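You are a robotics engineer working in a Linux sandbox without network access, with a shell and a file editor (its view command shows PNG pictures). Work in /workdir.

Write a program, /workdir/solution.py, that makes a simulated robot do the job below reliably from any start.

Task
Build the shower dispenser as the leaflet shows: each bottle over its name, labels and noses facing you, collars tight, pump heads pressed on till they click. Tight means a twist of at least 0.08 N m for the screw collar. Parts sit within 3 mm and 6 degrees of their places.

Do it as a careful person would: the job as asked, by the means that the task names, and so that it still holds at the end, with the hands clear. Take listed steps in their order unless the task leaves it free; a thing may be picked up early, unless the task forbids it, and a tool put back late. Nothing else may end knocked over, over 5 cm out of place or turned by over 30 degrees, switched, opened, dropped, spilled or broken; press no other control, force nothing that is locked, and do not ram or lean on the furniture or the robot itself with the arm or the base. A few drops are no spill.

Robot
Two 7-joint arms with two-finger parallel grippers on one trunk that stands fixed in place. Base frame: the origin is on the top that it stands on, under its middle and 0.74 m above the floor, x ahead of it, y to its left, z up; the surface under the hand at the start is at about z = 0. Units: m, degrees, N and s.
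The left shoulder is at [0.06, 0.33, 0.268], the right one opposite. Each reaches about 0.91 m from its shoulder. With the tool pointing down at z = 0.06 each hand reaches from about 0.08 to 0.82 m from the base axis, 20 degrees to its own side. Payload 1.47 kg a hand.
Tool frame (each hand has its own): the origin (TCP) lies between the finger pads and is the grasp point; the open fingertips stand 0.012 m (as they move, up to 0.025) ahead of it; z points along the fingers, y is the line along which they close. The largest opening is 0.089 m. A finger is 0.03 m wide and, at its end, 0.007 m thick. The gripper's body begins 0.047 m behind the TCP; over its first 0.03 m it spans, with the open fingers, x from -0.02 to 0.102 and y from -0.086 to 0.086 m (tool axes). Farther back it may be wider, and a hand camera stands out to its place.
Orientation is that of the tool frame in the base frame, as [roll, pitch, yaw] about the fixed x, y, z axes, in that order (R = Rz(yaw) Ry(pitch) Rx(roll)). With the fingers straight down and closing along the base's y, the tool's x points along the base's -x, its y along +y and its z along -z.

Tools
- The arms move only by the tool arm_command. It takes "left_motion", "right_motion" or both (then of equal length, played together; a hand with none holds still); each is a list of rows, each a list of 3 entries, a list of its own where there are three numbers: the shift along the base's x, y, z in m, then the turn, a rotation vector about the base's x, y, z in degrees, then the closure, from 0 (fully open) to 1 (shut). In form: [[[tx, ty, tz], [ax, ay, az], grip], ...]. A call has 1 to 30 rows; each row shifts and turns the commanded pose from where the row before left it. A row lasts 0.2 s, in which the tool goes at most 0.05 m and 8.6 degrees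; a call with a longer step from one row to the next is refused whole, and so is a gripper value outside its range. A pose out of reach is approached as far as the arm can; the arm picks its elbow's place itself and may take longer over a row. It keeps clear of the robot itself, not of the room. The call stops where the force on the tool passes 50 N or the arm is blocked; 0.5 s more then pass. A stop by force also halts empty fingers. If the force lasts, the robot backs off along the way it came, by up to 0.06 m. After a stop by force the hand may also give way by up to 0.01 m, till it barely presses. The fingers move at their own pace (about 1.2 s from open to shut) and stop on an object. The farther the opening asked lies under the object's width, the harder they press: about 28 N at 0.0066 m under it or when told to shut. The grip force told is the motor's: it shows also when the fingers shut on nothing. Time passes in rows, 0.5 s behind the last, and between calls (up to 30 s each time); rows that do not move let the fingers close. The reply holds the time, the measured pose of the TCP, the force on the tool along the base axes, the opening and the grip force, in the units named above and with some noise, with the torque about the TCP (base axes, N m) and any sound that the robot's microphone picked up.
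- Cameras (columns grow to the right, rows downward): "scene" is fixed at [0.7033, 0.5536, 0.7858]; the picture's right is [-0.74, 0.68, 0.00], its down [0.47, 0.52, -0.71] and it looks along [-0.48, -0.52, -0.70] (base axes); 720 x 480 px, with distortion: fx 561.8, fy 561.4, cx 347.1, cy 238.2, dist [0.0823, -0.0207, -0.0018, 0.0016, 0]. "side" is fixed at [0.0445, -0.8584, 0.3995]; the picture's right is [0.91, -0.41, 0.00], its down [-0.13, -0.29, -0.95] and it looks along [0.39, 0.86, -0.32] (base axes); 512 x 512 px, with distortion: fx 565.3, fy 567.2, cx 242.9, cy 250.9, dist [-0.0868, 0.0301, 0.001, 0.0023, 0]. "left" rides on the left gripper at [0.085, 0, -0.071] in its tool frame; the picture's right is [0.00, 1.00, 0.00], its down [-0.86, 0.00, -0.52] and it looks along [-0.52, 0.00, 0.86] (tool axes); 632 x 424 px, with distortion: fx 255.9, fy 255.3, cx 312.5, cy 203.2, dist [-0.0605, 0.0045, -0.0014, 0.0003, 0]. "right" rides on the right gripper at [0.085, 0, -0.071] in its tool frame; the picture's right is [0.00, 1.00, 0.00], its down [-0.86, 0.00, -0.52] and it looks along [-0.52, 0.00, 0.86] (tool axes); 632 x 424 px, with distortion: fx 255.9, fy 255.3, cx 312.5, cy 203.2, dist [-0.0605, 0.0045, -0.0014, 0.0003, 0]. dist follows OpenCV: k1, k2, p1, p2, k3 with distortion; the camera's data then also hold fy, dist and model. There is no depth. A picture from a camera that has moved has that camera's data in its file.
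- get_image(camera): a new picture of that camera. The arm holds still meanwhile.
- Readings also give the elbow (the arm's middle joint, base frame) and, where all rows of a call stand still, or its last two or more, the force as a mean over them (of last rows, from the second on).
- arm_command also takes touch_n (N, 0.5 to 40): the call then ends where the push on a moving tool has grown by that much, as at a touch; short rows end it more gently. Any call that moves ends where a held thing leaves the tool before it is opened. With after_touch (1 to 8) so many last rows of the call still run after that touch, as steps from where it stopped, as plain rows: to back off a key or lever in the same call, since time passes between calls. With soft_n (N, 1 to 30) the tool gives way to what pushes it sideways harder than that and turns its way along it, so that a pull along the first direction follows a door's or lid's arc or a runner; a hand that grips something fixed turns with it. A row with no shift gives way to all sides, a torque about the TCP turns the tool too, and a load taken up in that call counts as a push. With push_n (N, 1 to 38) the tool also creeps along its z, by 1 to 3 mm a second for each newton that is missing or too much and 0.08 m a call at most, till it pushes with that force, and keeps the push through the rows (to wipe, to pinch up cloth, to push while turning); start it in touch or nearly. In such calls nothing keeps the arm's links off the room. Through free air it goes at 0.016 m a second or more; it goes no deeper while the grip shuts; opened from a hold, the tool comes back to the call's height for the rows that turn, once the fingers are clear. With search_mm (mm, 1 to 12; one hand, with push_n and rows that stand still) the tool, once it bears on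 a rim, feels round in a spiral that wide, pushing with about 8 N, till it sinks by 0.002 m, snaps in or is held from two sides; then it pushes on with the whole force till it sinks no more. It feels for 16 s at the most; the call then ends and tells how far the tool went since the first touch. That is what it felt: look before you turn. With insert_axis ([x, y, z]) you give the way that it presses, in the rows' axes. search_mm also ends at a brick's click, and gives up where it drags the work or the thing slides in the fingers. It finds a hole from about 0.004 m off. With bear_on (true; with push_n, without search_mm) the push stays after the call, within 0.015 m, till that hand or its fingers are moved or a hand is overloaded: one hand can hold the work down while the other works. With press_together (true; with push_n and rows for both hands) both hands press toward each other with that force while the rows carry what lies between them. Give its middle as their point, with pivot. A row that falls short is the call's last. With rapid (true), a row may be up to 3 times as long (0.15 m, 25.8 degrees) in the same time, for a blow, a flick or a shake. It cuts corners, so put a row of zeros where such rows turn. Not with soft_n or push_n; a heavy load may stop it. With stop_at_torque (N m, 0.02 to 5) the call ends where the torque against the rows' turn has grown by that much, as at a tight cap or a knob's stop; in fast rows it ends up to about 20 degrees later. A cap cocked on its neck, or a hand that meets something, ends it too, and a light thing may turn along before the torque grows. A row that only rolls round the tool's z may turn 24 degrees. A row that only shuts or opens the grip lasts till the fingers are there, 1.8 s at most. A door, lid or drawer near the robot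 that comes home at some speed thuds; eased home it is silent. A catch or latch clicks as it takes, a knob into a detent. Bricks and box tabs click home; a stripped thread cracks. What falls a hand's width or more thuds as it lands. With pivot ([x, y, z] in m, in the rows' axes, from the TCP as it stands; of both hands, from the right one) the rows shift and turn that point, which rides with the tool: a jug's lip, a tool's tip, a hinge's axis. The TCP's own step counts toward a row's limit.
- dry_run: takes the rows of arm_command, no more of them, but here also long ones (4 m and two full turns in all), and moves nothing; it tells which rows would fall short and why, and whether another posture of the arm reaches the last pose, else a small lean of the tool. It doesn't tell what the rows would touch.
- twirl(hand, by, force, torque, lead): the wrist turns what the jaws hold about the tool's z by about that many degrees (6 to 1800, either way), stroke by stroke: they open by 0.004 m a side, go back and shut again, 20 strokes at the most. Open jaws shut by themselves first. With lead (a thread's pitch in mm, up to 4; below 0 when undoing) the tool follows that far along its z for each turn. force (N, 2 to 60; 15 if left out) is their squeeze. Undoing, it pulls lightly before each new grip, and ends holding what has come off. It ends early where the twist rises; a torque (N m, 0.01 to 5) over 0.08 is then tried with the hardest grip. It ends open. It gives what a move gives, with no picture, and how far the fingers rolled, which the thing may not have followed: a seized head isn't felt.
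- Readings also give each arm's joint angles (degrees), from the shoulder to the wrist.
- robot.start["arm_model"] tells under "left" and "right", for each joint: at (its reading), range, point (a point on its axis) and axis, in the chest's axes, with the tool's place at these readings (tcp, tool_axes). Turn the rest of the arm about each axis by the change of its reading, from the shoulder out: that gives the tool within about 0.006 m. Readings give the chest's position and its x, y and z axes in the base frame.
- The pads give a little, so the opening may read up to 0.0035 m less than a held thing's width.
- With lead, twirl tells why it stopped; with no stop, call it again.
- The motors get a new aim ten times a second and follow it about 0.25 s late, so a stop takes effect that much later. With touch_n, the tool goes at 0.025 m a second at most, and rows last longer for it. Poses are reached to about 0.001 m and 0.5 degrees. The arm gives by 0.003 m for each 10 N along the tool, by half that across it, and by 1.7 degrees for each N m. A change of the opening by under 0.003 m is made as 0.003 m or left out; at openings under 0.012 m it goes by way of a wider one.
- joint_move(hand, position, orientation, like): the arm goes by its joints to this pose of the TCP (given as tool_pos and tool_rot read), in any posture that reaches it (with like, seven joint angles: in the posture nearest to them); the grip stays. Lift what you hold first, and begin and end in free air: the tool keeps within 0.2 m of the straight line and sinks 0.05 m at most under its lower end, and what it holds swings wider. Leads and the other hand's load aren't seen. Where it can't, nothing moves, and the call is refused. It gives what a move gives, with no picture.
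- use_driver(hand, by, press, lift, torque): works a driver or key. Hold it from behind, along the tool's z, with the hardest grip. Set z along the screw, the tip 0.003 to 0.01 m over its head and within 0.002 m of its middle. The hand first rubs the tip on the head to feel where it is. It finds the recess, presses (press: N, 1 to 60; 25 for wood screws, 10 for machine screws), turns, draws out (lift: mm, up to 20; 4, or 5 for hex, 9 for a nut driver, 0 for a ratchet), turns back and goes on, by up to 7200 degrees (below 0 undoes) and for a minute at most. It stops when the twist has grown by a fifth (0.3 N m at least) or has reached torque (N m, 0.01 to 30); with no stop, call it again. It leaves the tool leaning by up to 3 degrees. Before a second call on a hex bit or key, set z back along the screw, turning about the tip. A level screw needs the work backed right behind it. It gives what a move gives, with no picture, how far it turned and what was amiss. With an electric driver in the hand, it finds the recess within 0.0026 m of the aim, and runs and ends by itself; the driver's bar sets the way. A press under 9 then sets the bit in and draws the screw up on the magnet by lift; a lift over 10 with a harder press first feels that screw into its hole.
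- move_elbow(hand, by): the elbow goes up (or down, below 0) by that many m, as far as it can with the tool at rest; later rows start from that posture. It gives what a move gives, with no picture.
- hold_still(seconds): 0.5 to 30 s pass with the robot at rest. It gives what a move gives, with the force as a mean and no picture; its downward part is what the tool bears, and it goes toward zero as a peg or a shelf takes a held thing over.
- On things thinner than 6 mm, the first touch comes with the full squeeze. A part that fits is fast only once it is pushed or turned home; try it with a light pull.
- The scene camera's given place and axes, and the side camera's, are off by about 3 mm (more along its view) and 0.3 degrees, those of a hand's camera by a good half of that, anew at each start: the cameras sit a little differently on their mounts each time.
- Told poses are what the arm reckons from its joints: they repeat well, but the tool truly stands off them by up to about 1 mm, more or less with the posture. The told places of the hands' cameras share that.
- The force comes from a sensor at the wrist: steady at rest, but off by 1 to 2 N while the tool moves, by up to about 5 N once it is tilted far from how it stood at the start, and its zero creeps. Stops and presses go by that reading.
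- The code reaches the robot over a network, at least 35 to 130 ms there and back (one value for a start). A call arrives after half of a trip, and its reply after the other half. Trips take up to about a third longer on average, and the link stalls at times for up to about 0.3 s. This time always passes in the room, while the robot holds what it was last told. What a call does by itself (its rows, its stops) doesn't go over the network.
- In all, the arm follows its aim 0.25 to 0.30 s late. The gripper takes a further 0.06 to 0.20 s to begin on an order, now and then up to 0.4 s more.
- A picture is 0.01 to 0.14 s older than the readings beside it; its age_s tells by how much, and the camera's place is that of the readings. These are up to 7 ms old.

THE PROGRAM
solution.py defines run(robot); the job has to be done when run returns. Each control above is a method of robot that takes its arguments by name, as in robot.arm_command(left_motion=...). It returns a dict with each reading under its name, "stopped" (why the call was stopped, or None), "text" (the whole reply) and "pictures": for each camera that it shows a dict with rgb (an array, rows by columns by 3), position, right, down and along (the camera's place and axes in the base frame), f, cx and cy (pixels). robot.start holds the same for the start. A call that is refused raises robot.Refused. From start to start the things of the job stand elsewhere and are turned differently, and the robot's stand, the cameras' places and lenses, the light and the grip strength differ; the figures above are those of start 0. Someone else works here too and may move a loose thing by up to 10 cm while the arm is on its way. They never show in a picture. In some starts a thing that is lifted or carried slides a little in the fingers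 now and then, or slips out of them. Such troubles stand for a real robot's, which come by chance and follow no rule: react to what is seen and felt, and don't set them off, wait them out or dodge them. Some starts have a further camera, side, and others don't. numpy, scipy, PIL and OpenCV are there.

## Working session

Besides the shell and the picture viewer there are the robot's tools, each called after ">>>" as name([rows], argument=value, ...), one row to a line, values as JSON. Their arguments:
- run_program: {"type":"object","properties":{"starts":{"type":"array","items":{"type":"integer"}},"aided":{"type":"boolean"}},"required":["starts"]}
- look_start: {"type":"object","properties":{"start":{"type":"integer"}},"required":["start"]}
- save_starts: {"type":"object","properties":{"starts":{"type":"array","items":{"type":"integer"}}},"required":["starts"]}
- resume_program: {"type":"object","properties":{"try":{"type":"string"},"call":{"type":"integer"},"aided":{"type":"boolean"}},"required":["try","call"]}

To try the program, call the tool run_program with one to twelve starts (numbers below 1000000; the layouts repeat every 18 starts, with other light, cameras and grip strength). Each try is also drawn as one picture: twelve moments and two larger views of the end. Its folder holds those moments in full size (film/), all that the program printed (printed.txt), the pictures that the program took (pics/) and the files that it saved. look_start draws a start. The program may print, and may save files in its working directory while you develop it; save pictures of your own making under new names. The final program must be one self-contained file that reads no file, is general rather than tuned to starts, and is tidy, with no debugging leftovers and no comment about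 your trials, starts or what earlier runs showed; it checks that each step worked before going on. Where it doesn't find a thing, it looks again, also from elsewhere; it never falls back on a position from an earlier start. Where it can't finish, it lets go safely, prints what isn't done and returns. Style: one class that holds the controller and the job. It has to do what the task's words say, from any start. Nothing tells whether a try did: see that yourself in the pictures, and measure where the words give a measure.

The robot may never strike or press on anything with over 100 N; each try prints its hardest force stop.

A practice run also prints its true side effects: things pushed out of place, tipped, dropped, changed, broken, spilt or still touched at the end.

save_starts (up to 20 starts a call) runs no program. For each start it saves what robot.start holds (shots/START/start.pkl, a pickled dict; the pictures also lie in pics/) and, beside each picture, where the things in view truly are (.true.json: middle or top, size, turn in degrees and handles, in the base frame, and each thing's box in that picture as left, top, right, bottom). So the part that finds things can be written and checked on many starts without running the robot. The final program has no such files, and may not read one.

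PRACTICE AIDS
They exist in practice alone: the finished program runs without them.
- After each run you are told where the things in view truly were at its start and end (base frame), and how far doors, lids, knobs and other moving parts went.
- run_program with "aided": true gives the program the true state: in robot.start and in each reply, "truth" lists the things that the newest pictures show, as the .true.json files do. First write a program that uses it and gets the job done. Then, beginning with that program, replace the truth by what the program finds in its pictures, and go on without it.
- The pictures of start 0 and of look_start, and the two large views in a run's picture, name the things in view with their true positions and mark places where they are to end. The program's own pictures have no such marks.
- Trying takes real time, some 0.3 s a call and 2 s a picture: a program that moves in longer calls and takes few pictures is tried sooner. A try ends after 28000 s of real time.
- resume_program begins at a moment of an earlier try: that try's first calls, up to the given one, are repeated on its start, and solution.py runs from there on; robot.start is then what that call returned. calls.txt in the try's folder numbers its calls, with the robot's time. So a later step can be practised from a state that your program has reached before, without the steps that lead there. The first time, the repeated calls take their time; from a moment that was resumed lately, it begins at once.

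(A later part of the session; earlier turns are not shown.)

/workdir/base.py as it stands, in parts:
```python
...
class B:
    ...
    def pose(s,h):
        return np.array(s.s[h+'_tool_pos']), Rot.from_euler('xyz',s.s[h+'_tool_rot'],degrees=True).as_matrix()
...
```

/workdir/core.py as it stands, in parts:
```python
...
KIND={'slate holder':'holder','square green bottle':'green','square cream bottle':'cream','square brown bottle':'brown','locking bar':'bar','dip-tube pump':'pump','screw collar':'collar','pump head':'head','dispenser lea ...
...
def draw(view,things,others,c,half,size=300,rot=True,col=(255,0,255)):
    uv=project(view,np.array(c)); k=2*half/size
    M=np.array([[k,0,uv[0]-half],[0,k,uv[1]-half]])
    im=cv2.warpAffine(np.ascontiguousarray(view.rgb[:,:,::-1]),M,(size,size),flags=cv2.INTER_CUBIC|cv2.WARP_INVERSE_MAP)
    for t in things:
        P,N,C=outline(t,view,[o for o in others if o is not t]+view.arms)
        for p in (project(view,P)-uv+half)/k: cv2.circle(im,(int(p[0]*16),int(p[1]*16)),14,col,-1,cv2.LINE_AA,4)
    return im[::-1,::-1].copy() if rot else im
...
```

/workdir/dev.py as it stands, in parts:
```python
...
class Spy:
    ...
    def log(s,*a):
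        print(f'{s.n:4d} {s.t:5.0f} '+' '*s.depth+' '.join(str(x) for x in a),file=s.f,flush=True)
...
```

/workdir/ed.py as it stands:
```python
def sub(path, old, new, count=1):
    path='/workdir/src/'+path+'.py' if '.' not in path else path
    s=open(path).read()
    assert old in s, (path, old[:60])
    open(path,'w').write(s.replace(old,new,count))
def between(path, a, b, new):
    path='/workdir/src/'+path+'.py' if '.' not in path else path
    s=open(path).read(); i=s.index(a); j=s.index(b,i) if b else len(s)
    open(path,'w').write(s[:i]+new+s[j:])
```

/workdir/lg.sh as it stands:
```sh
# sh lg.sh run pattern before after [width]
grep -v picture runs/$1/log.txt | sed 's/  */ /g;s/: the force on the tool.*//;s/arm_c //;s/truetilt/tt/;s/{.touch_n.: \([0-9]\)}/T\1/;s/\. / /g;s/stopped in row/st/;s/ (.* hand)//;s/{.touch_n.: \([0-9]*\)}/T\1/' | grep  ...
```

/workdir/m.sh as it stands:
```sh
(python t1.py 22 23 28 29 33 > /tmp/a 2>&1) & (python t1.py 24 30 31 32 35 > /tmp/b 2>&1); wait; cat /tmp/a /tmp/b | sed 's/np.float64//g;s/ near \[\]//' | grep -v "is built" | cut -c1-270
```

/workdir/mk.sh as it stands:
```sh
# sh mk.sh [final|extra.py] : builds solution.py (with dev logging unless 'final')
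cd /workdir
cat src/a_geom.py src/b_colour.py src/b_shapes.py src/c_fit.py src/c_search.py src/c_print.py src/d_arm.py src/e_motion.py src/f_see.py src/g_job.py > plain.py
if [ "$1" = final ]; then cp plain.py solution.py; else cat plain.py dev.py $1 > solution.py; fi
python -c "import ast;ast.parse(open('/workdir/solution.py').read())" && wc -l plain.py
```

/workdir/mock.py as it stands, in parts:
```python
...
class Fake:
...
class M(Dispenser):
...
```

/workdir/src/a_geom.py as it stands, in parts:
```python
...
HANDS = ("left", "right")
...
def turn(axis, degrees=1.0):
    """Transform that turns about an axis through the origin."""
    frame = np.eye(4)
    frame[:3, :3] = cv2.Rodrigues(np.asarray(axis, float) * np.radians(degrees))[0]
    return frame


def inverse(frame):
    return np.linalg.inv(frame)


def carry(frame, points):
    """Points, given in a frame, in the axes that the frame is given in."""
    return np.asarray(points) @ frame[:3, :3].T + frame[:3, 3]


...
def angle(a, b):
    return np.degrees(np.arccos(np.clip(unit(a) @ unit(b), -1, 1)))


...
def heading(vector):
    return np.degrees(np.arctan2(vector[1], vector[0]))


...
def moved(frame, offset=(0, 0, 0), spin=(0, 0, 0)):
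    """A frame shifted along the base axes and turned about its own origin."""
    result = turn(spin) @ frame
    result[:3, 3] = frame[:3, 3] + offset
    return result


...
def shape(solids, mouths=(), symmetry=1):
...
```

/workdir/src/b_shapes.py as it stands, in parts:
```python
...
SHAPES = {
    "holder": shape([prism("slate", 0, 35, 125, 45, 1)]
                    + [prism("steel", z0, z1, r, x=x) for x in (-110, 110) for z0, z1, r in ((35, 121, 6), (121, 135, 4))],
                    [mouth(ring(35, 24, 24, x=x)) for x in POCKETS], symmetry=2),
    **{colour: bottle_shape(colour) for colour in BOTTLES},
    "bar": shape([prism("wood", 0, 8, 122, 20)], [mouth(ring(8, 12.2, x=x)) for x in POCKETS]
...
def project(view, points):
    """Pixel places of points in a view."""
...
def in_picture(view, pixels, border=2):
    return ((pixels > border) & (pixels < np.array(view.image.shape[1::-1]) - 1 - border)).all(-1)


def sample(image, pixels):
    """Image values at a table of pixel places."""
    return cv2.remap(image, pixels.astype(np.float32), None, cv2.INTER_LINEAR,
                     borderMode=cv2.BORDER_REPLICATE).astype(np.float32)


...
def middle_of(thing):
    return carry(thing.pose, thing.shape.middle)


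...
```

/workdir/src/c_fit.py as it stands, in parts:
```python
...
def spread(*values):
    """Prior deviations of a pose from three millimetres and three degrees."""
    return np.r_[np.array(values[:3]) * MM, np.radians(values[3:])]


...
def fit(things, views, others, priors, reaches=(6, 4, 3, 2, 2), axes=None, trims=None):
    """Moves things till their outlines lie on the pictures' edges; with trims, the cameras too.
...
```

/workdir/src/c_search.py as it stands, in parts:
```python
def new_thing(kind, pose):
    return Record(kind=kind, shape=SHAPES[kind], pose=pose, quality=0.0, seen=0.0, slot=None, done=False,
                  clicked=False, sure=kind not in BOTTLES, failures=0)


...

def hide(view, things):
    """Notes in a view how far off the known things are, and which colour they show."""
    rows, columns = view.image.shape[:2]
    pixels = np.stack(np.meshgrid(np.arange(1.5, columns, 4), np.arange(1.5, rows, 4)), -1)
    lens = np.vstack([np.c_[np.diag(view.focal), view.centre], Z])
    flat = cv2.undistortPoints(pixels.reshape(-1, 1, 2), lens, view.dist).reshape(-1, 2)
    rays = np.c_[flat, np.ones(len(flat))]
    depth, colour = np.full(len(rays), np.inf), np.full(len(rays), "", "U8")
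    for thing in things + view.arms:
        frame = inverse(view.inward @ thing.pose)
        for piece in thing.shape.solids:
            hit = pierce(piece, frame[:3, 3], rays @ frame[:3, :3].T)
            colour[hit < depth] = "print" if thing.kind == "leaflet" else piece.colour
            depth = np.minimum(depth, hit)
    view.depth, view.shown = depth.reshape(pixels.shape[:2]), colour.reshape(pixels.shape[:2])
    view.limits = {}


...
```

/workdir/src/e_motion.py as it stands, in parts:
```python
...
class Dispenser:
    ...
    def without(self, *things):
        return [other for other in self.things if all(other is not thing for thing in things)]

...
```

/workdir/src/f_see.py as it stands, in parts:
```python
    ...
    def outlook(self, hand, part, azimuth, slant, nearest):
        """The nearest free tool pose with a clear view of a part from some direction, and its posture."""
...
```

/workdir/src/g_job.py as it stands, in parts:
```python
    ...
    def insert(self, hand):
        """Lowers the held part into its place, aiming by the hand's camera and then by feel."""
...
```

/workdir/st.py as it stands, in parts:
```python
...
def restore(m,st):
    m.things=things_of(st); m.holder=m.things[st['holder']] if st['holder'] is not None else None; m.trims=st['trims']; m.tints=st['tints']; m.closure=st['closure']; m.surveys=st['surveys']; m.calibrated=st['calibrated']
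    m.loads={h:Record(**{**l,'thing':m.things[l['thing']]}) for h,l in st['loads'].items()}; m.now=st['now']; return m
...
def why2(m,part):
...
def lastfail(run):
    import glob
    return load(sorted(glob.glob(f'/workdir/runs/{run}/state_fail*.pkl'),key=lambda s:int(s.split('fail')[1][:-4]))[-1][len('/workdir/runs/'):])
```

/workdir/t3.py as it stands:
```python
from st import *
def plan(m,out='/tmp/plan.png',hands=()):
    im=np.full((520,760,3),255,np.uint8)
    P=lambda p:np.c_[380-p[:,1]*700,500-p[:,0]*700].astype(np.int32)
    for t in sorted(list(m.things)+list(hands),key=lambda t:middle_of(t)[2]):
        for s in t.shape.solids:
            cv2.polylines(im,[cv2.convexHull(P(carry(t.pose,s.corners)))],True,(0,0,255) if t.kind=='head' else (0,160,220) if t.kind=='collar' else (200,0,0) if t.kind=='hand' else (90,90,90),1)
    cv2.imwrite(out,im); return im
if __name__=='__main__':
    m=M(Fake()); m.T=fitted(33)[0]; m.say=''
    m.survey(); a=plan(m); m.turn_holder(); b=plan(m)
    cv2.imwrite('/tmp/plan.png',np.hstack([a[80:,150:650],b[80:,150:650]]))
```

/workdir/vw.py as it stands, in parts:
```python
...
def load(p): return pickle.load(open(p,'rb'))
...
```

```bash
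cd /workdir && python - <<'EOF'
from ed import *
sub('c_search','''def hide(view, things):''','''def table_side(views, side):
    """How far the table top reaches to one side: where the views agree that its brightness ends."""
    reaches = np.arange(0.42, 0.78, 0.005)
    spots = np.stack(np.meshgrid(np.arange(0, 0.4, 0.01), side * reaches, 0), -1)[:, :, 0]
    falls, counts = np.zeros(len(reaches) - 2), 50
    for view in views:
        pixels = project(view, spots)
        light = np.log(sample(view.image, pixels).mean(2) + 20)
        seen = in_picture(view, pixels) & (carry(view.inward, spots)[..., 2] > 0.1)
        both = seen[:-2] & seen[2:]
        falls += (np.clip(light[:-2] - light[2:], -0.2, 0.2) * both).sum(1)
        counts += both.sum(1)
    return side * reaches[1 + np.argmax(falls / counts)]


def hide(view, things):''')
EOF
sh mk.sh; cat > /tmp/a.py <<'EOF'
import sys; sys.path.insert(0,'/workdir')
from core import *
import glob
for r in sorted(glob.glob('/workdir/runs/01[1236]_*')):
    run=r.split('/')[-1]; fs=sorted(int(f.split('/')[-1][:-4]) for f in glob.glob(r+'/views/*.pkl'))
    if len(fs)<12: continue
    V=[view(run,k) for k in fs[:10]]; st=pickle.load(open(f'{r}/views/{fs[11]}.pkl','rb'))['state']
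    y=[t['pose'][1,3] for t in st['things'] if t['kind']=='pump board'][0]
    print(run[9:],round((table_side(V,1)-y)*1e3),round((table_side(V,-1)-y)*1e3),end=' | ')
EOF
python /tmp/a.py
```

```text
1809 plain.py
12 869 -326 | 14 871 -324 | 4 868 -327 | 5 875 -330 | 10 870 -330 | 12 869 -326 | 13 870 -325 | 17 870 -320 | 5 875 -325 | 6 870 -330 | 1 865 -325 | 3 870 -325 | 7 871 -329 | 40 870 -330 | 42 865 -325 | 44 865 -325 | 45 870 -325 | 46 869 -326 | 47 875 -330 | 48 869 -326 | 50 870 -325 | 51 865 -325 | 53 870 -325 | 
```

```bash
cd /workdir && cat > /tmp/a.py <<'EOF'
import sys; sys.path.insert(0,'/workdir')
from t3 import *
m=lastfail('016_start47'); a=plan(m)
for p in [t for t in m.things if t.kind=='head' and t.slot is None]:
  print(middle_of(p)*1e3)
  for sl in (36,18,52):
    print(sl,[[o and (o.azimuth) for az in range(0,360,30) for o in [m.outlook(h,p,az,sl,.16+.6*p.shape.radius)] if o] for h in HANDS])
  why2(m,p)
m=lastfail('016_start51'); b=plan(m)
cv2.imwrite('/tmp/plan.png',np.hstack([a[120:,200:700],b[120:,200:700]]))
EOF
python /tmp/a.py 2>&1 | sed 's/np.float64//g'; sh lg.sh 016_start51 "collar isn't" 6 0 150 1; sh lg.sh 016_start51 "get hold" 8 0 150 2 | grep -v joint
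```

```text
[ 189.3 -264.1   18. ]
36 [[], []]
18 [[], []]
52 [[], []]
part head [ 189.3 -264.1   18. ] z [-0.  -0.2 10. ] x [ 7.6 -6.5 -0.1]
  left {'Fclosed': 48, 'Fforearm': 62, 'Fik': 2, 'Nclosed': 266, 'Nforearm': 189, 'Nik': 59, 'Nself': 118, 'Ntable': 72, 'Pclosed': 234, 'Pforearm': 180, 'Pik': 114, 'Pself': 74, 'Ptable': 74}
  right {'Fclosed': 20, 'Fik': 92, 'Nclosed': 108, 'Nik': 406, 'Nself': 118, 'Ntable': 72, 'Pclosed': 163, 'Pik': 365, 'Pself': 74, 'Ptable': 74}
[ 189.2 -264.1   18. ]
36 [[], []]
18 [[], []]
52 [[], []]
part head [ 189.2 -264.1   18. ] z [-0.1 -0.2 10. ] x [ 7.6 -6.5 -0.1]
  left {'Fclosed': 48, 'Fforearm': 62, 'Fik': 2, 'Nclosed': 265, 'Nforearm': 189, 'Nik': 60, 'Nself': 118, 'Ntable': 72, 'Pclosed': 242, 'Pforearm': 180, 'Pik': 111, 'Pself': 102, 'Ptable': 89}
  right {'Fclosed': 20, 'Fik': 92, 'Nclosed': 106, 'Nik': 408, 'Nself': 118, 'Ntable': 72, 'Pclosed': 170, 'Pik': 363, 'Pself': 102, 'Ptable': 89}
 427 1066 < study cpu2 collar [ 376.3 -329.2 15 ] y-39.3 t18.0 q0.53 ERR [ 0.3 -0.2 -1 ] dy0.0 tt 18 
 427 1066 < way_to_grip cpu1 way(right fin=True open=0.056 cost=2.2 dir=[-1.7 0 -9.8])
 427 1066 > take collar [ 376.3 -329.2 15 ] y-39.3 t18.0 q0.53 way(right fin=True open=0.056 cost=2.2 dir=[-1.7 0 -9.8])
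 428 1070  r p [ 345.2 -383.6 162.9] F [ 0.7 -0.1 -0.2] o 55.5 
 429 1072  joint r p [ 409.5 -356.7 96.5] F [ 0.7 -0.5 -0.3] o 55.5 
 430 1072 < measure d [0 0 0.] [0 0 0.] q0.02 collar [ 376.3 -329.2 15 ] y-39.3 t18.0 q0.53 ERR [ 0.3 -0.2 -1 ] dy0.0 tt 18
 430 1072 !! take the collar isn't where it was
 58 185  r p [370.2 -81.6 92.4] F [ 0.2 0.3 -0.3] o 78.8 
 59 185 < measure d [-0.4 -0.2 0.1] [0 0 0.1] q0.53 head [ 363.3 -124.9 10 ] y-98.5 t0.0 q0.66 ERR [ 0.3 0.1 -1 ] dy-0.5 tt 0
 60 186  r p [368.5 -86.9 83.1] F [ 0.4 0.4 -0.5] o 78.8 
 61 193  r T5 p [ 365.7 -116.6 32.1] F [ 0.2 -0.1 -0.3] o 78.8 
 62 195  r p [ 368.6 -112.6 37.4] F [ 2.5 3.7 10.2] o 26.4 
 63 197  r p [ 368.7 -112.4 38.5] F [ 0.7 -0.3 -0.6] o 79.2 
 64 199  r p [366.3 -85.4 85.8] F [ 0.2 0 -0.6] o 79.2 
 64 199 !! take the right hand didn't get hold of a head
--
 99 297  r p [316.3 -91 211.8] F [ 0.3 0.3 -0.9] o 60.8 
 101 303 < measure d [-0.1 -0.1 0 ] [0 0 0.3] q0.52 head [ 357 -124.7 10.1] y-87.2 t0.0 q0.62 ERR [ 0 0.3 -0.9] dy-0.2 tt 0
 102 304  r p [354.4 -59.3 62.7] F [ 0 0 -0.7] o 60.8 
 103 310  r T5 p [ 357.1 -107 26.7] F [ 0.4 0.2 -0.4] o 60.8 
 104 312  r p [ 357.8 -105 28.6] F [1.3 2.5 5.6] o 24.0 
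 105 314  r p [ 357.6 -104.9 28.6] F [ 0.1 0.1 -0.6] o 60.8 
 106 316  r p [352.1 -52 66.1] F [ 0.7 -0.2 0.1] o 60.8 
 106 316 !! take the right hand didn't get hold of a head
```

View /tmp/plan.png

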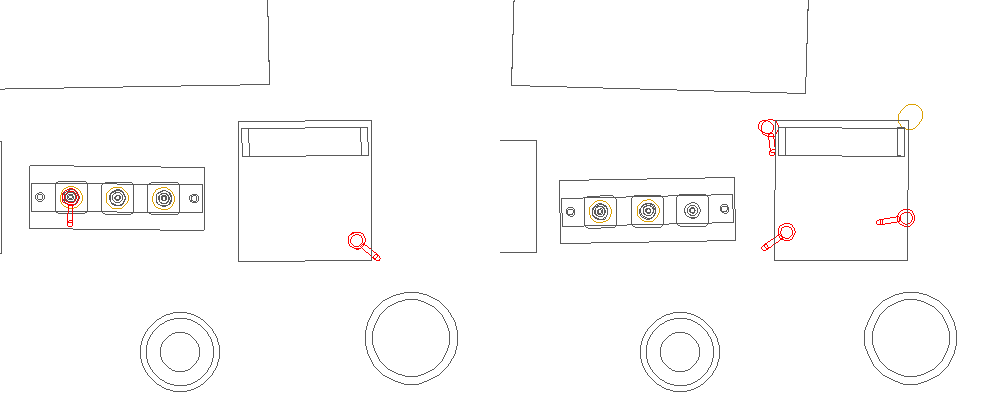

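```bash
cd /workdir && sh lg.sh 016_start42 "get hold" 8 0 150 1 | grep -v joint; echo; sh lg.sh 016_start44 "go into" 9 0 150 1; echo;  sh lg.sh 016_start44 "get hold" 9 0 140 3 | grep  "take\|measure\|T5\|o [123][0-9]\.\|o [0-9]\."
```

```text
 307 672  r p [ 329 -223.5 110.1] F [-0.6 -0.1 0 ] o 56.0 
 308 672 < measure d [-0.3 0.2 -0 ] [-0 -0 0.] q0.46 collar [ 324.6 -222.9 15 ] y-51.6 t18.8 q0.48 ERR [-0.4 0.1 -1 ] dy0.0 tt 19
 309 674  r p [ 326.7 -223.9 100 ] F [-0.5 -0.5 0 ] o 56.0 
 310 680  r T5 p [ 327.4 -220.8 42.6] F [-0.6 -0.2 -0.1] o 56.0 
 311 681  r T5 p [ 327.7 -220.7 41.4] F [-0.3 -0.2 -0.1] o 56.0 
 312 682  r p [ 327.5 -220.6 40.5] F [-0.5 -0.2 -0.1] o 56.0 
 313 684  r p [ 328.1 -223.3 110.6] F [-0.2 -0.2 -0.6] o 56.0 
 313 684 !! take the right hand didn't get hold of a collar

 317 746  r p [329.1 13.4 226.4] F [-0.9 0.3 -0.2] o 31.2 
 318 747  r T5 p [328.2 13.7 226.5] F [-1 0.1 -0.1] o 31.2 
 319 747 < check_load q0.68 d [-0.2 0.3 -0 ] [-0.2 -0.3 -0 ] collar [335 13.9 205.5] y-29.1 t0.2 q0.40 ERR [ 5 -0.1 -3.5] dy0.0 tt 1
 319 747 < measure d [0.1 0.2 0 ] [-0 0 0.] q0.62 pump [335.4 13.6 106.3] y165.6 t0.0 q0.55 ERR [ 0.4 0.6 -0.7] dy0.0 tt 0
 320 748  r p [329.1 13.4 227.4] F [-0.8 0.1 -0.2] o 31.2 
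 321 754  r T5 p [329 13.3 179.9] F [-0.8 0.2 0.6] o 31.2 st 28
 322 755  r T5 p [328.8 13.4 179.9] F [-0.8 0.1 0.7] o 31.2 st 3
 323 772  r {'push_n': 9, 'search_mm': 4} p [328.9 13.1 179.5] F [ 0.9 -1 7.7] o 31.2 the right tool went since the first touch: [-0.0002, -0.0008, -0
 324 775  r p [327.5 12.2 221.1] F [-0.9 0.3 -0.3] o 31.2 
 324 775 !! insert a collar doesn't go into its place

 373 868 < measure d [ 0 -0.3 -0 ] [ 0 -0 -0.] q0.45 collar [ 370.1 -330.3 18.8] y-105.2 t0.0 q0.52 ERR [ 0.1 -0.3 -0.2] dy0.0 tt 0
 375 875  r T5 p [ 369.7 -330.4 39.7] F [-0.5 0.3 -0.1] o 56.4 
 377 878 !! take the right hand didn't get hold of a collar
 533 1374 > take head [ 302.9 -275.2 17.8] y-89.8 t0.0 q0.52 way(right fin=True open=0.048 cost=0.5 dir=[ 0 0 -10.])
 536 1379 < measure d [-0.1 -0.1 0 ] [-0 -0 -0.3] q0.39 head [ 302.8 -275.1 17.9] y-90.2 t0.0 q0.52 ERR [ 0.8 -0.1 -1.1] dy-0.2 tt 0
 538 1386  r T5 p [ 318.4 -275.5 53.3] F [-0.6 -0.2 0.6] o 47.6 st 27
 539 1387  r T5 p [ 318.7 -275.4 53.3] F [-0.7 -0.2 0.7] o 47.6 st 3
 541 1389 !! take the right hand didn't get hold of a head
 572 1450 > take head [ 310.3 -306.7 17.9] y77.0 t0.0 q0.57 way(right fin=False open=0.079 cost=6.3 dir=[ 0 0 -10.])
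 575 1457 < measure d [ 0.2 -0 0 ] [-0 -0 -0.] q0.53 head [ 310.5 -306.7 17.9] y77.0 t0.0 q0.57 ERR [ 0.5 0.3 -1.1] dy-0.0 tt 0
 577 1465  r T5 p [ 311.3 -306.9 42.1] F [-1.1 0 0.1] o 78.8 
 578 1467  r p [ 310.9 -306.5 47.2] F [-9.6 0.7 16.2] o 33.2 
 580 1471 !! take the right hand didn't get hold of a head
```

```bash
cd /workdir && sh lg.sh 016_start44 "go into" 62 0 150 1 | grep "check_load\|measure d.*collar\|way_to\|o 31" | head -9; cat src/c_fit.py | sed -n '1,88p'
```

```text
 286 655 < way_to_grip cpu3 way(right fin=True open=0.056 cost=2.3 dir=[ 3 1.7 -9.4])
 290 664 < measure d [ 0.4 -0 0.1] [ 0 -0 -0.] q0.41 collar [ 374.3 -258.8 18.6] y16.1 t0.0 q0.40 ERR [ 0.3 0.2 -0.4] dy0.0 tt 0
 293 673  r p [ 369.9 -264.3 41.5] F [-0.9 -0.1 0.6] o 31.2 
 294 674  r p [ 369.5 -263.4 53.5] F [-0.6 0 0.2] o 31.2 
 295 676  r p [ 368.8 -264.4 173.7] F [-0.8 0.1 0.1] o 31.2 
 296 682  joint r p [329.3 13 324.3] F [-0.6 0.2 0.2] o 31.2 
 297 683  r p [329.2 13.8 243 ] F [-0.6 0.4 0.4] o 31.2 
 298 683 < check_load q0.64 d [-3.4 -0.4 -1.9] [ 0.3 -4.3 -0 ] collar [337.8 13.5 222.9] y-29.3 t4.1 q0.40 ERR [ 4.8 0.5 -2.1] dy0.0 tt 5
 299 684  r p [329.1 14 243.3] F [-0.8 0.1 0.1] o 31.2 
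def find_edges(view, points, normals, colours, reach):
    """How many pixels outward the picture's edge lies from each outline point, and how sure that is."""
    steps = np.arange(-reach - 2, reach + 2.1, 0.5)
    line = project(view, points)[:, None] + steps[:, None] * normals[:, None]
    profile = sample(view.image, line)
    slope = np.linalg.norm(profile[:, 2:] - profile[:, :-2], axis=2)[:, 2:-2]
    own = np.ones(line.shape[:2])
    for colour in set(colours) & set(view.maps):
        own[colours == colour] = sample(view.maps[colour], line[colours == colour]) / 255
    inside, outside = own[:, :-8], own[:, 8:]
    known = np.isin(colours, list(view.maps))[:, None]
    match = np.where(known, 0.12 + inside * (1 - 0.8 * outside), 0.6)
    before, here, after = slope[:, :-2], slope[:, 1:-1], slope[:, 2:]
    merit = np.tanh(here / 2.5 / np.sqrt(profile.mean(2)[:, 4:-4] + 20)) * match * (here >= before) * (here >= after)
    best = np.argmax(merit * np.exp(-0.5 * (steps[4:-4] / reach) ** 2), axis=1)
    before, here, after, merit = (a[np.arange(len(best)), best] for a in (before, here, after, merit))
    peak = 0.25 * (after - before) / np.maximum(2 * here - before - after, 1e-6)
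    return steps[4:-4][best] + np.clip(peak, -0.25, 0.25), merit


def leverage(view, points, normals, frame):
    """Pixels that outline points move outward for each shift along and turn about a frame's axes."""
    local = carry(view.inward, points)
    pull = normals * view.focal / local[:, 2:]
    pull = np.c_[pull, -(pull * local[:, :2]).sum(1) / local[:, 2]] @ view.inward[:3, :3]
    return np.c_[pull @ frame[:3, :3], np.cross(points - frame[:3, 3], pull) @ frame[:3, :3]]


def twist(values):
    return shift(values[:3]) @ turn(np.degrees(values[3:]))


def spread(*values):
    """Prior deviations of a pose from three millimetres and three degrees."""
    return np.r_[np.array(values[:3]) * MM, np.radians(values[3:])]


FREE = spread(15, 15, 15, 20, 20, 20)
LEVEL = spread(30, 30, 0.05, 0.02, 0.02, 20)
MOUNT = spread(2, 2, 2, 0.25, 0.25, 0.25)


def fit(things, views, others, priors, reaches=(6, 4, 3, 2, 2), axes=None, trims=None):
    """Moves things till their outlines lie on the pictures' edges; with trims, the cameras too.

    A prior holds along the given axes, else along the base axes through the thing's middle. Each thing's
    edges may all lie a little farther out or in than its outline, which says nothing about its distance.
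    """
    frames = [shift(middle_of(t)) if axes is None else axes for t in things]
    origins = [t.pose for t in things]
    weights = np.concatenate(list(priors) + [MOUNT] * 2) ** -2.0
    state = np.zeros(len(weights))
    mounts = dict(trims or {})
    for reach in reaches:
        rows, misses, merits, owners = [], [], [], []
        for (index, thing), view in itertools.product(enumerate(things), views):
            points, normals, colours = outline(thing, view, [o for o in others + view.arms if o is not thing])
            if len(points) < 5:
                continue
            miss, merit = find_edges(view, points, normals, colours, reach)
            row = np.zeros((len(points), len(state)))
            row[:, 6 * index:6 * index + 6] = leverage(view, points, normals, frames[index])
            if trims:
                column = 6 * (len(things) + HANDS.index(view.hand))
                row[:, column:column + 6] = -leverage(view, points, normals, view.camera)
            rows.append(row), misses.append(miss), merits.append(merit), owners.append(np.full(len(miss), index))
        if not rows:
            return [0.0] * len(things)
        rows, misses, merits, owners = (np.concatenate(a) for a in (rows, misses, merits, owners))
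        rows = np.c_[rows, owners[:, None] == np.arange(len(things))]
        step, stiffness = np.zeros(rows.shape[1]), np.diag(np.r_[weights, np.full(len(things), 2.0)])
        for scale in reach * np.array([0.8, 0.5, 0.3, 0.3]):
            trust = merits / (1 + ((misses - rows @ step) / scale) ** 2) ** 2
            step = np.linalg.solve(rows.T * trust @ rows + stiffness,
                                   rows.T @ (trust * misses) - stiffness[:, :len(state)] @ state)
        state += step[:len(state)]
        for index, thing in enumerate(things):
            thing.pose = frames[index] @ twist(state[6 * index:6 * index + 6]) @ inverse(frames[index]) @ origins[index]
        if trims:
            for hand, values in zip(HANDS, state[-12:].reshape(2, 6)):
                trims[hand] = mounts[hand] @ twist(values)
            for view in views:
                view.camera = view.told @ trims[view.hand]
                view.inward = inverse(view.camera)
    agreement = merits * np.exp(-0.5 * ((misses - rows @ step) / 0.8) ** 2)
    return [agreement[owners == index].sum() / ((owners == index).sum() + 10) for index in range(len(things))]
```

```bash
cd /workdir && sed -n '/^def view/,$p' core.py | head -16 | cut -c1-250; cat > /tmp/a.py <<'EOF'
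import sys; sys.path.insert(0,'/workdir')
from st import *
import core
v=core.view('016_start44',298); m=restore(M(Fake()),v.state); hand='right'
load, tool = m.loads[hand], m.tool(hand); part=load.thing; fall = tool @ turn(Y, heading(-tool[2, (2, 0)])); print(tool[:3,:3].T.ravel()*10)
T=[o for o in v.truth if o['name']=='screw collar' and o['centre'][2]>.1][0]['centre']; print('nominal',(middle_of(part)-T)*1e3); I=[]
held, slid, loose = (spread(across, 0.35, along, 0.6, tip, .5) for across, along, tip in ((0.6, 0.6, 1.5), (0.8, 4, 6), (3, 4, 12)))
for prior, slide in ((held, 0), (slid, 0), (slid, 0.005), (loose, 0.003)):
    thing = new_thing(part.kind, moved(part.pose, slide * fall[:3, 2]))
    q=fit([thing], [v], m.without(part), [prior], (5, 4, 3, 2, 2) if prior is held else (10, 7, 5, 3, 2, 2), fall)[0]
    print('%.2f'%q,(middle_of(thing)-T)*1e3,'%.1f'%angle(thing.pose[:3,2],Z)); I.append(core.draw(v,[thing],[],T,55,280))
cv2.imwrite('/tmp/plan.png',np.hstack(I))
EOF
python /tmp/a.py
```

```text
def view(run,n):
    d=pickle.load(open(f'/workdir/runs/{run}/views/{n}.pkl','rb')); v=Record(**d); v.rgb=cv2.imdecode(v.jpg,1)
    v.image=cv2.GaussianBlur(v.rgb.astype(np.float32),(0,0),.6); v.maps=colour_maps(v.image*(TABLE_TINT/v.tint).astype(np.float32))
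    v.arms=[new_hand(p,o) if k=='hand' else new_thing(k,p) for k,p,o in v.arms]; v.things=things_of(v.state); return v
[-9.4 -0.2 -3.3 -0.2 10.  -0.1  3.3 -0.  -9.4]
nominal [ 3.1  0.8 -4.9]
0.33 [ 4.8  0.7 -3.3] 2.0
0.64 [ 4.8  0.5 -2.1] 4.1
0.10 [ 1.2  0.9 -9.9] 4.1
0.09 [ 6.3  0.8 -9.6] 6.4
```

View /tmp/plan.png

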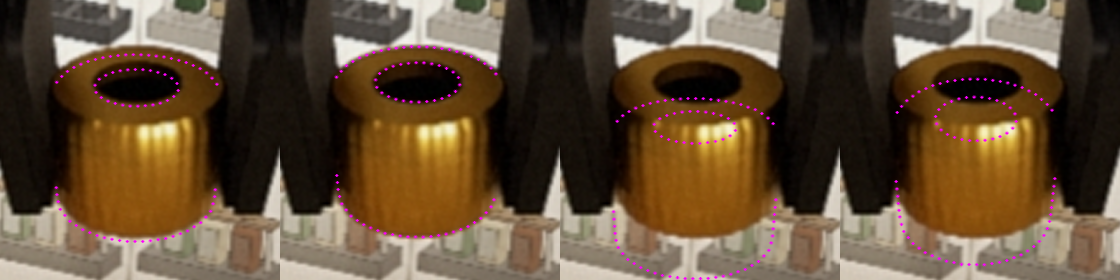

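```bash
cd /workdir && cat > sl2.py <<'EOF'
from core import *
import glob,sys
for r in sorted(glob.glob('/workdir/runs/'+sys.argv[1]+'*')):
    last={}
    for n in sorted(int(f.split('/')[-1][:-4]) for f in glob.glob(r+'/views/*.pkl')):
        d=pickle.load(open(f'{r}/views/{n}.pkl','rb')); st=d['state']; l=st['loads'].get(d['hand'])
        if not l or not d['truth']: last={}; continue
        t=st['things'][l['thing']]; k=t['kind']; c=carry(t['pose'],SHAPES[k].middle)
        O=[o for o in d['truth'] if KIND.get(o['name'])==k]
        if not O: continue
        o=min(O,key=lambda o:np.linalg.norm(c-o['centre'])); tr=carry(inverse(d['tool']),o['centre']); nom=last.get(k,carry(inverse(d['tool']),c)); last={k:tr}
        e=(tr-nom)*1e3
        if 2.6<np.linalg.norm(e)<40: print(r[-7:].strip('_'),n,k,e,'g_x %.2f'%-d['tool'][2,0],'tt',o['tilt'],'est %.0f'%angle(t['pose'][:3,2],Z),'fin' if l['final'] else '')
EOF
python sl2.py '01[0-6]'
```

```text
start4 116 brown [ 0.6 -0.1 -3. ] g_x 0.01 tt 0 est 0 fin
start4 445 collar [-1.1 -1.1 -2.8] g_x 0.18 tt 2 est 0 fin
start4 580 head [-32.3   4.3   2.6] g_x 0.01 tt 5 est 0 fin
start5 236 bar [0.5 0.1 2.9] g_x 0.18 tt 3 est 0 fin
start5 620 head [-26.6   0.4   0.6] g_x 0.00 tt 1 est 0 fin
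start13 106 cream [-0.7  0.2  4.7] g_x 0.00 tt 0 est 0 fin
start13 567 head [-23.6  -3.6  -1.4] g_x -0.00 tt 0 est 0 fin
start17 91 cream [-0.5  0.6  5.5] g_x -0.00 tt 0 est 0 fin
start17 373 collar [-0.4 -0.  -3.5] g_x 0.34 tt 2 est 0 fin
start6 622 head [-4.2 -2.  -1.9] g_x -0.00 tt 3 est 0 fin
start7 294 cream [-0.3  0.7  2.9] g_x 0.01 tt 0 est 0 fin
start7 537 head [ 1.1 -2.5 -1. ] g_x -0.00 tt 2 est 0 fin
start40 361 collar [ 0.4  0.1 -4.5] g_x 0.17 tt 2 est 0 fin
start40 405 collar [-0.4 -0.3 -4.4] g_x 0.17 tt 2 est 0 fin
start40 408 collar [ 0.5  0.5 -3.3] g_x 0.12 tt 0 est 0 fin
start40 531 head [-0.7 -0.8 -4.4] g_x 0.15 tt 0 est 0 fin
start40 579 head [-27.   -0.3   7.5] g_x 0.18 tt 1 est 0 fin
start42 602 head [-18.3  21.9  -1.1] g_x 0.00 tt 1 est 1 fin
start44 177 bar [-2.7  0.2 -1.4] g_x 0.01 tt 1 est 0 fin
start44 298 collar [ 1.3 -0.8 -5.7] g_x 0.33 tt 5 est 0 fin
start44 622 head [-1.5  1.6 -1.5] g_x -0.00 tt 1 est 0 fin
start47 124 cream [-1.2 -0.2  4.7] g_x -0.21 tt 2 est 0 fin
start48 145 cream [ 0.1 -0.1  7.5] g_x -0.00 tt 0 est 0 fin
start48 527 head [-0.2  2.5 -0.7] g_x -0.00 tt 0 est 0 fin
start50 89 cream [ 0.6 -0.3  3.4] g_x -0.00 tt 1 est 0 fin
start50 180 brown [-3.6  0.5  2.5] g_x -0.82 tt 2 est 0 
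start50 502 head [ 0.5  0.4 -4.6] g_x -0.02 tt 4 est 0 fin
start50 632 head [-0.9  0.5 -4.4] g_x 0.14 tt 3 est 0 fin
start53 421 head [ 1.9  3.  -1.1] g_x -0.00 tt 0 est 0 fin
start53 535 head [-27.    5.7  -1.5] g_x 0.01 tt 0 est 0 fin
```

```bash
cd /workdir && sed -n '/^def swarm/,$p' src/c_search.py | sed -n '10,200p'; sed -n '/^def face_forward/,$p' src/c_print.py
```

```text
    kept = (np.zeros((0, 3, 3)), np.zeros((0, 3)), np.zeros(0))
    for fineness in 0.8 ** np.arange(10):
        lowest = (turns[:, 2] @ form.corners.T).min(1) + origins[:, 2]
        origins[:, 2] += np.clip(lowest, max(floor - 0.035, 0), floor + 0.01) - lowest
        scores = rate(groups, turns, origins, views)
        turns, origins, scores = (np.concatenate(pair) for pair in zip(kept, (turns, origins, scores)))
        leaders = distinct(form, turns, origins, scores, int(6 + 24 * fineness ** 2))
        kept = (turns[leaders], origins[leaders], scores[leaders])
        parents = np.repeat(leaders, 200 // len(leaders))
        spins = chance.normal(0, 0.3 * fineness, (len(parents), 3)) * (Z if kind in FLAT else 1)
        middles = origins[parents] + turns[parents] @ form.solids[0].middle
        turns = Rotation.from_rotvec(spins).as_matrix() @ turns[parents]
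        origins = middles - turns @ form.solids[0].middle
        origins += chance.normal(0, 0.13 * form.radius * fineness, origins.shape) * free
    return [(score, shift(origin) @ turn(Rotation.from_matrix(axes).as_rotvec(degrees=True)))
            for axes, origin, score in zip(*kept)]


def distinct(form, turns, origins, scores, count):
    """Indices of the best poses that differ clearly from all better ones."""
    chosen, scores = [], scores.copy()
    while len(chosen) < count and np.isfinite(scores.max()):
        best = np.argmax(scores)
        chosen.append(best)
        relative = turns[best].T @ turns
        about = np.arctan2(relative[:, 1, 0], relative[:, 0, 0])
        scores[(relative[:, 2, 2] > 0.95) & (np.cos(about * form.symmetry) >= np.cos(0.35 * form.symmetry))
               & (np.linalg.norm(origins - origins[best], axis=1) < 0.4 * form.radius)] = -np.inf
    return np.array(chosen)


def stored_poses(kind, things):
    """Where the boards keep the pumps and the bar."""
    if kind == "pump":
        return [t.pose @ shift(x, 0.07, 0.13) for t in things if t.kind == "pump board" for x in (-0.055, 0, 0.055)]
    return [t.pose @ shift(0, y, 0.016) for t in things if (kind, t.kind) == ("bar", "bottle board") for y in (-0.045, 0.045)]


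def views_of(place, views, count=6):
    """The nearest views that have a place in the picture."""
    showing = [v for v in views if in_picture(v, project(v, place), 10) and carry(v.inward, place)[2] > 0.02]
    return sorted(showing, key=lambda v: np.linalg.norm(v.camera[:3, 3] - place))[:count]


def try_pose(kind, pose, views, known):
    """A thing fitted to the views from a guessed pose; its quality tells how well it fits."""
    thing = new_thing(kind, pose)
    prior = LEVEL if kind in FLAT else FREE
    if kind == "bar":
        prior = spread(20, 20, 10, 2, 4, 20)
    thing.quality = fit([thing], views, known, [prior], (16, 12, 9, 6, 4, 3, 2) if kind in FLAT else (8, 6, 4, 3, 2, 2))[0]
    if kind not in FLAT + ("bar",):
        skin = carry(thing.pose, thing.shape.skin)
        hollow = [t for t in known if (t.kind == "holder" or t.slot is not None) and t.kind != kind and thing.pose[2, 2] > 0.98]
        hover = min(skin[:, 2].min(), max(gap(hollow, skin).min(), 0),
                    gap([t for t in known if all(t is not other for other in hollow)], skin).min())
        thing.quality *= np.interp(hover, (-0.01, -0.003, 0.003, 0.007), (0.3, 1, 1, 0.6))
    return thing


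def best_near(kind, place, views, known, guesses=()):
    """The thing of a kind that fits the views best near a place."""
    poses = list(guesses)
    if kind in BOTTLES and place[2] > 0.12:
        leans = [np.eye(4)] * 2 + [turn(turn(Z, toward)[:3, 0], 13) for toward in range(0, 360, 60)]
        poses += [shift(place) @ lean @ turn(Z, yaw + 22 * (index % 2)) @ shift(0, 0, -0.135)
                  for index, lean in enumerate(leans) for yaw in (0, 45)]
    else:
        rated = swarm(kind, place, views, known)
        poses += [pose for score, pose in rated if score >= 0.6 * rated[0][0]]
    return max((try_pose(kind, pose, views, known) for pose in poses or [shift(place)]), key=lambda t: t.quality)


def polish(thing, views, known):
    """The best of a thing and its fits from shifted, turned and flipped poses."""
    if thing.shape.radius > 0.1:
        nudges = [shift(axis * size * thing.shape.radius) for axis in (X, Y) for size in (0.15, -0.15, 0.4, -0.4)]
    else:
        nudges = [turn(X, 180), turn(Y, 180)] + [turn(axis, by) for axis in (X, Y, Z) for by in (20, -20, 50, -50)]
    for nudge in nudges:
        pivot = shift(thing.shape.middle * Z)
        other = try_pose(thing.kind, thing.pose @ pivot @ nudge @ inverse(pivot), views, known)
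        thing = other if other.quality > thing.quality else thing
    return thing


def search(kind, views, known, wanted=1, places=()):
    """Up to so many things of a kind that the views show apart from the known things."""
    for view in views:
        hide(view, known)
    found, taken = [], []
    for place in list(places) or [place for sign in SIGNS[kind] for place in hints(views, *sign)]:
        near = views_of(place, views)
        if len(near) > 1:
            found.append(best_near(kind, place, near, known))
    for thing in sorted(found, key=lambda t: -t.quality):
        if len(taken) < wanted and gap(taken, carry(thing.pose, thing.shape.solids[0].middle[None]))[0] > 0.005:
            taken.append(polish(thing, views_of(middle_of(thing), views, 8), known))
    return taken


def face_forward(thing, views, others, margin=1.55):
    """Turns a bottle's or the holder's frame so that its print is at -y; tells whether that is sure."""
    if thing.kind == "holder":
        face, size, plain = shift(0, -0.0345, 0.035), (90, 7), 4.0
    else:
        face, size, plain = shift(0, -0.023, 0.058) @ turn(X, 90), (10, 33), 1.6
    poses = [thing.pose @ turn(Z, yaw) for yaw in np.arange(0, 360, 360 / thing.shape.symmetry)]
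    strengths = [print_strength(pose @ face, *size, views, others) for pose in poses]
    ranks = np.array([plain if strength is None else strength for strength in strengths])
    thing.pose = poses[np.argmax(ranks)]
    second, first = np.sort(ranks)[-2:]
    return first > margin * second
```

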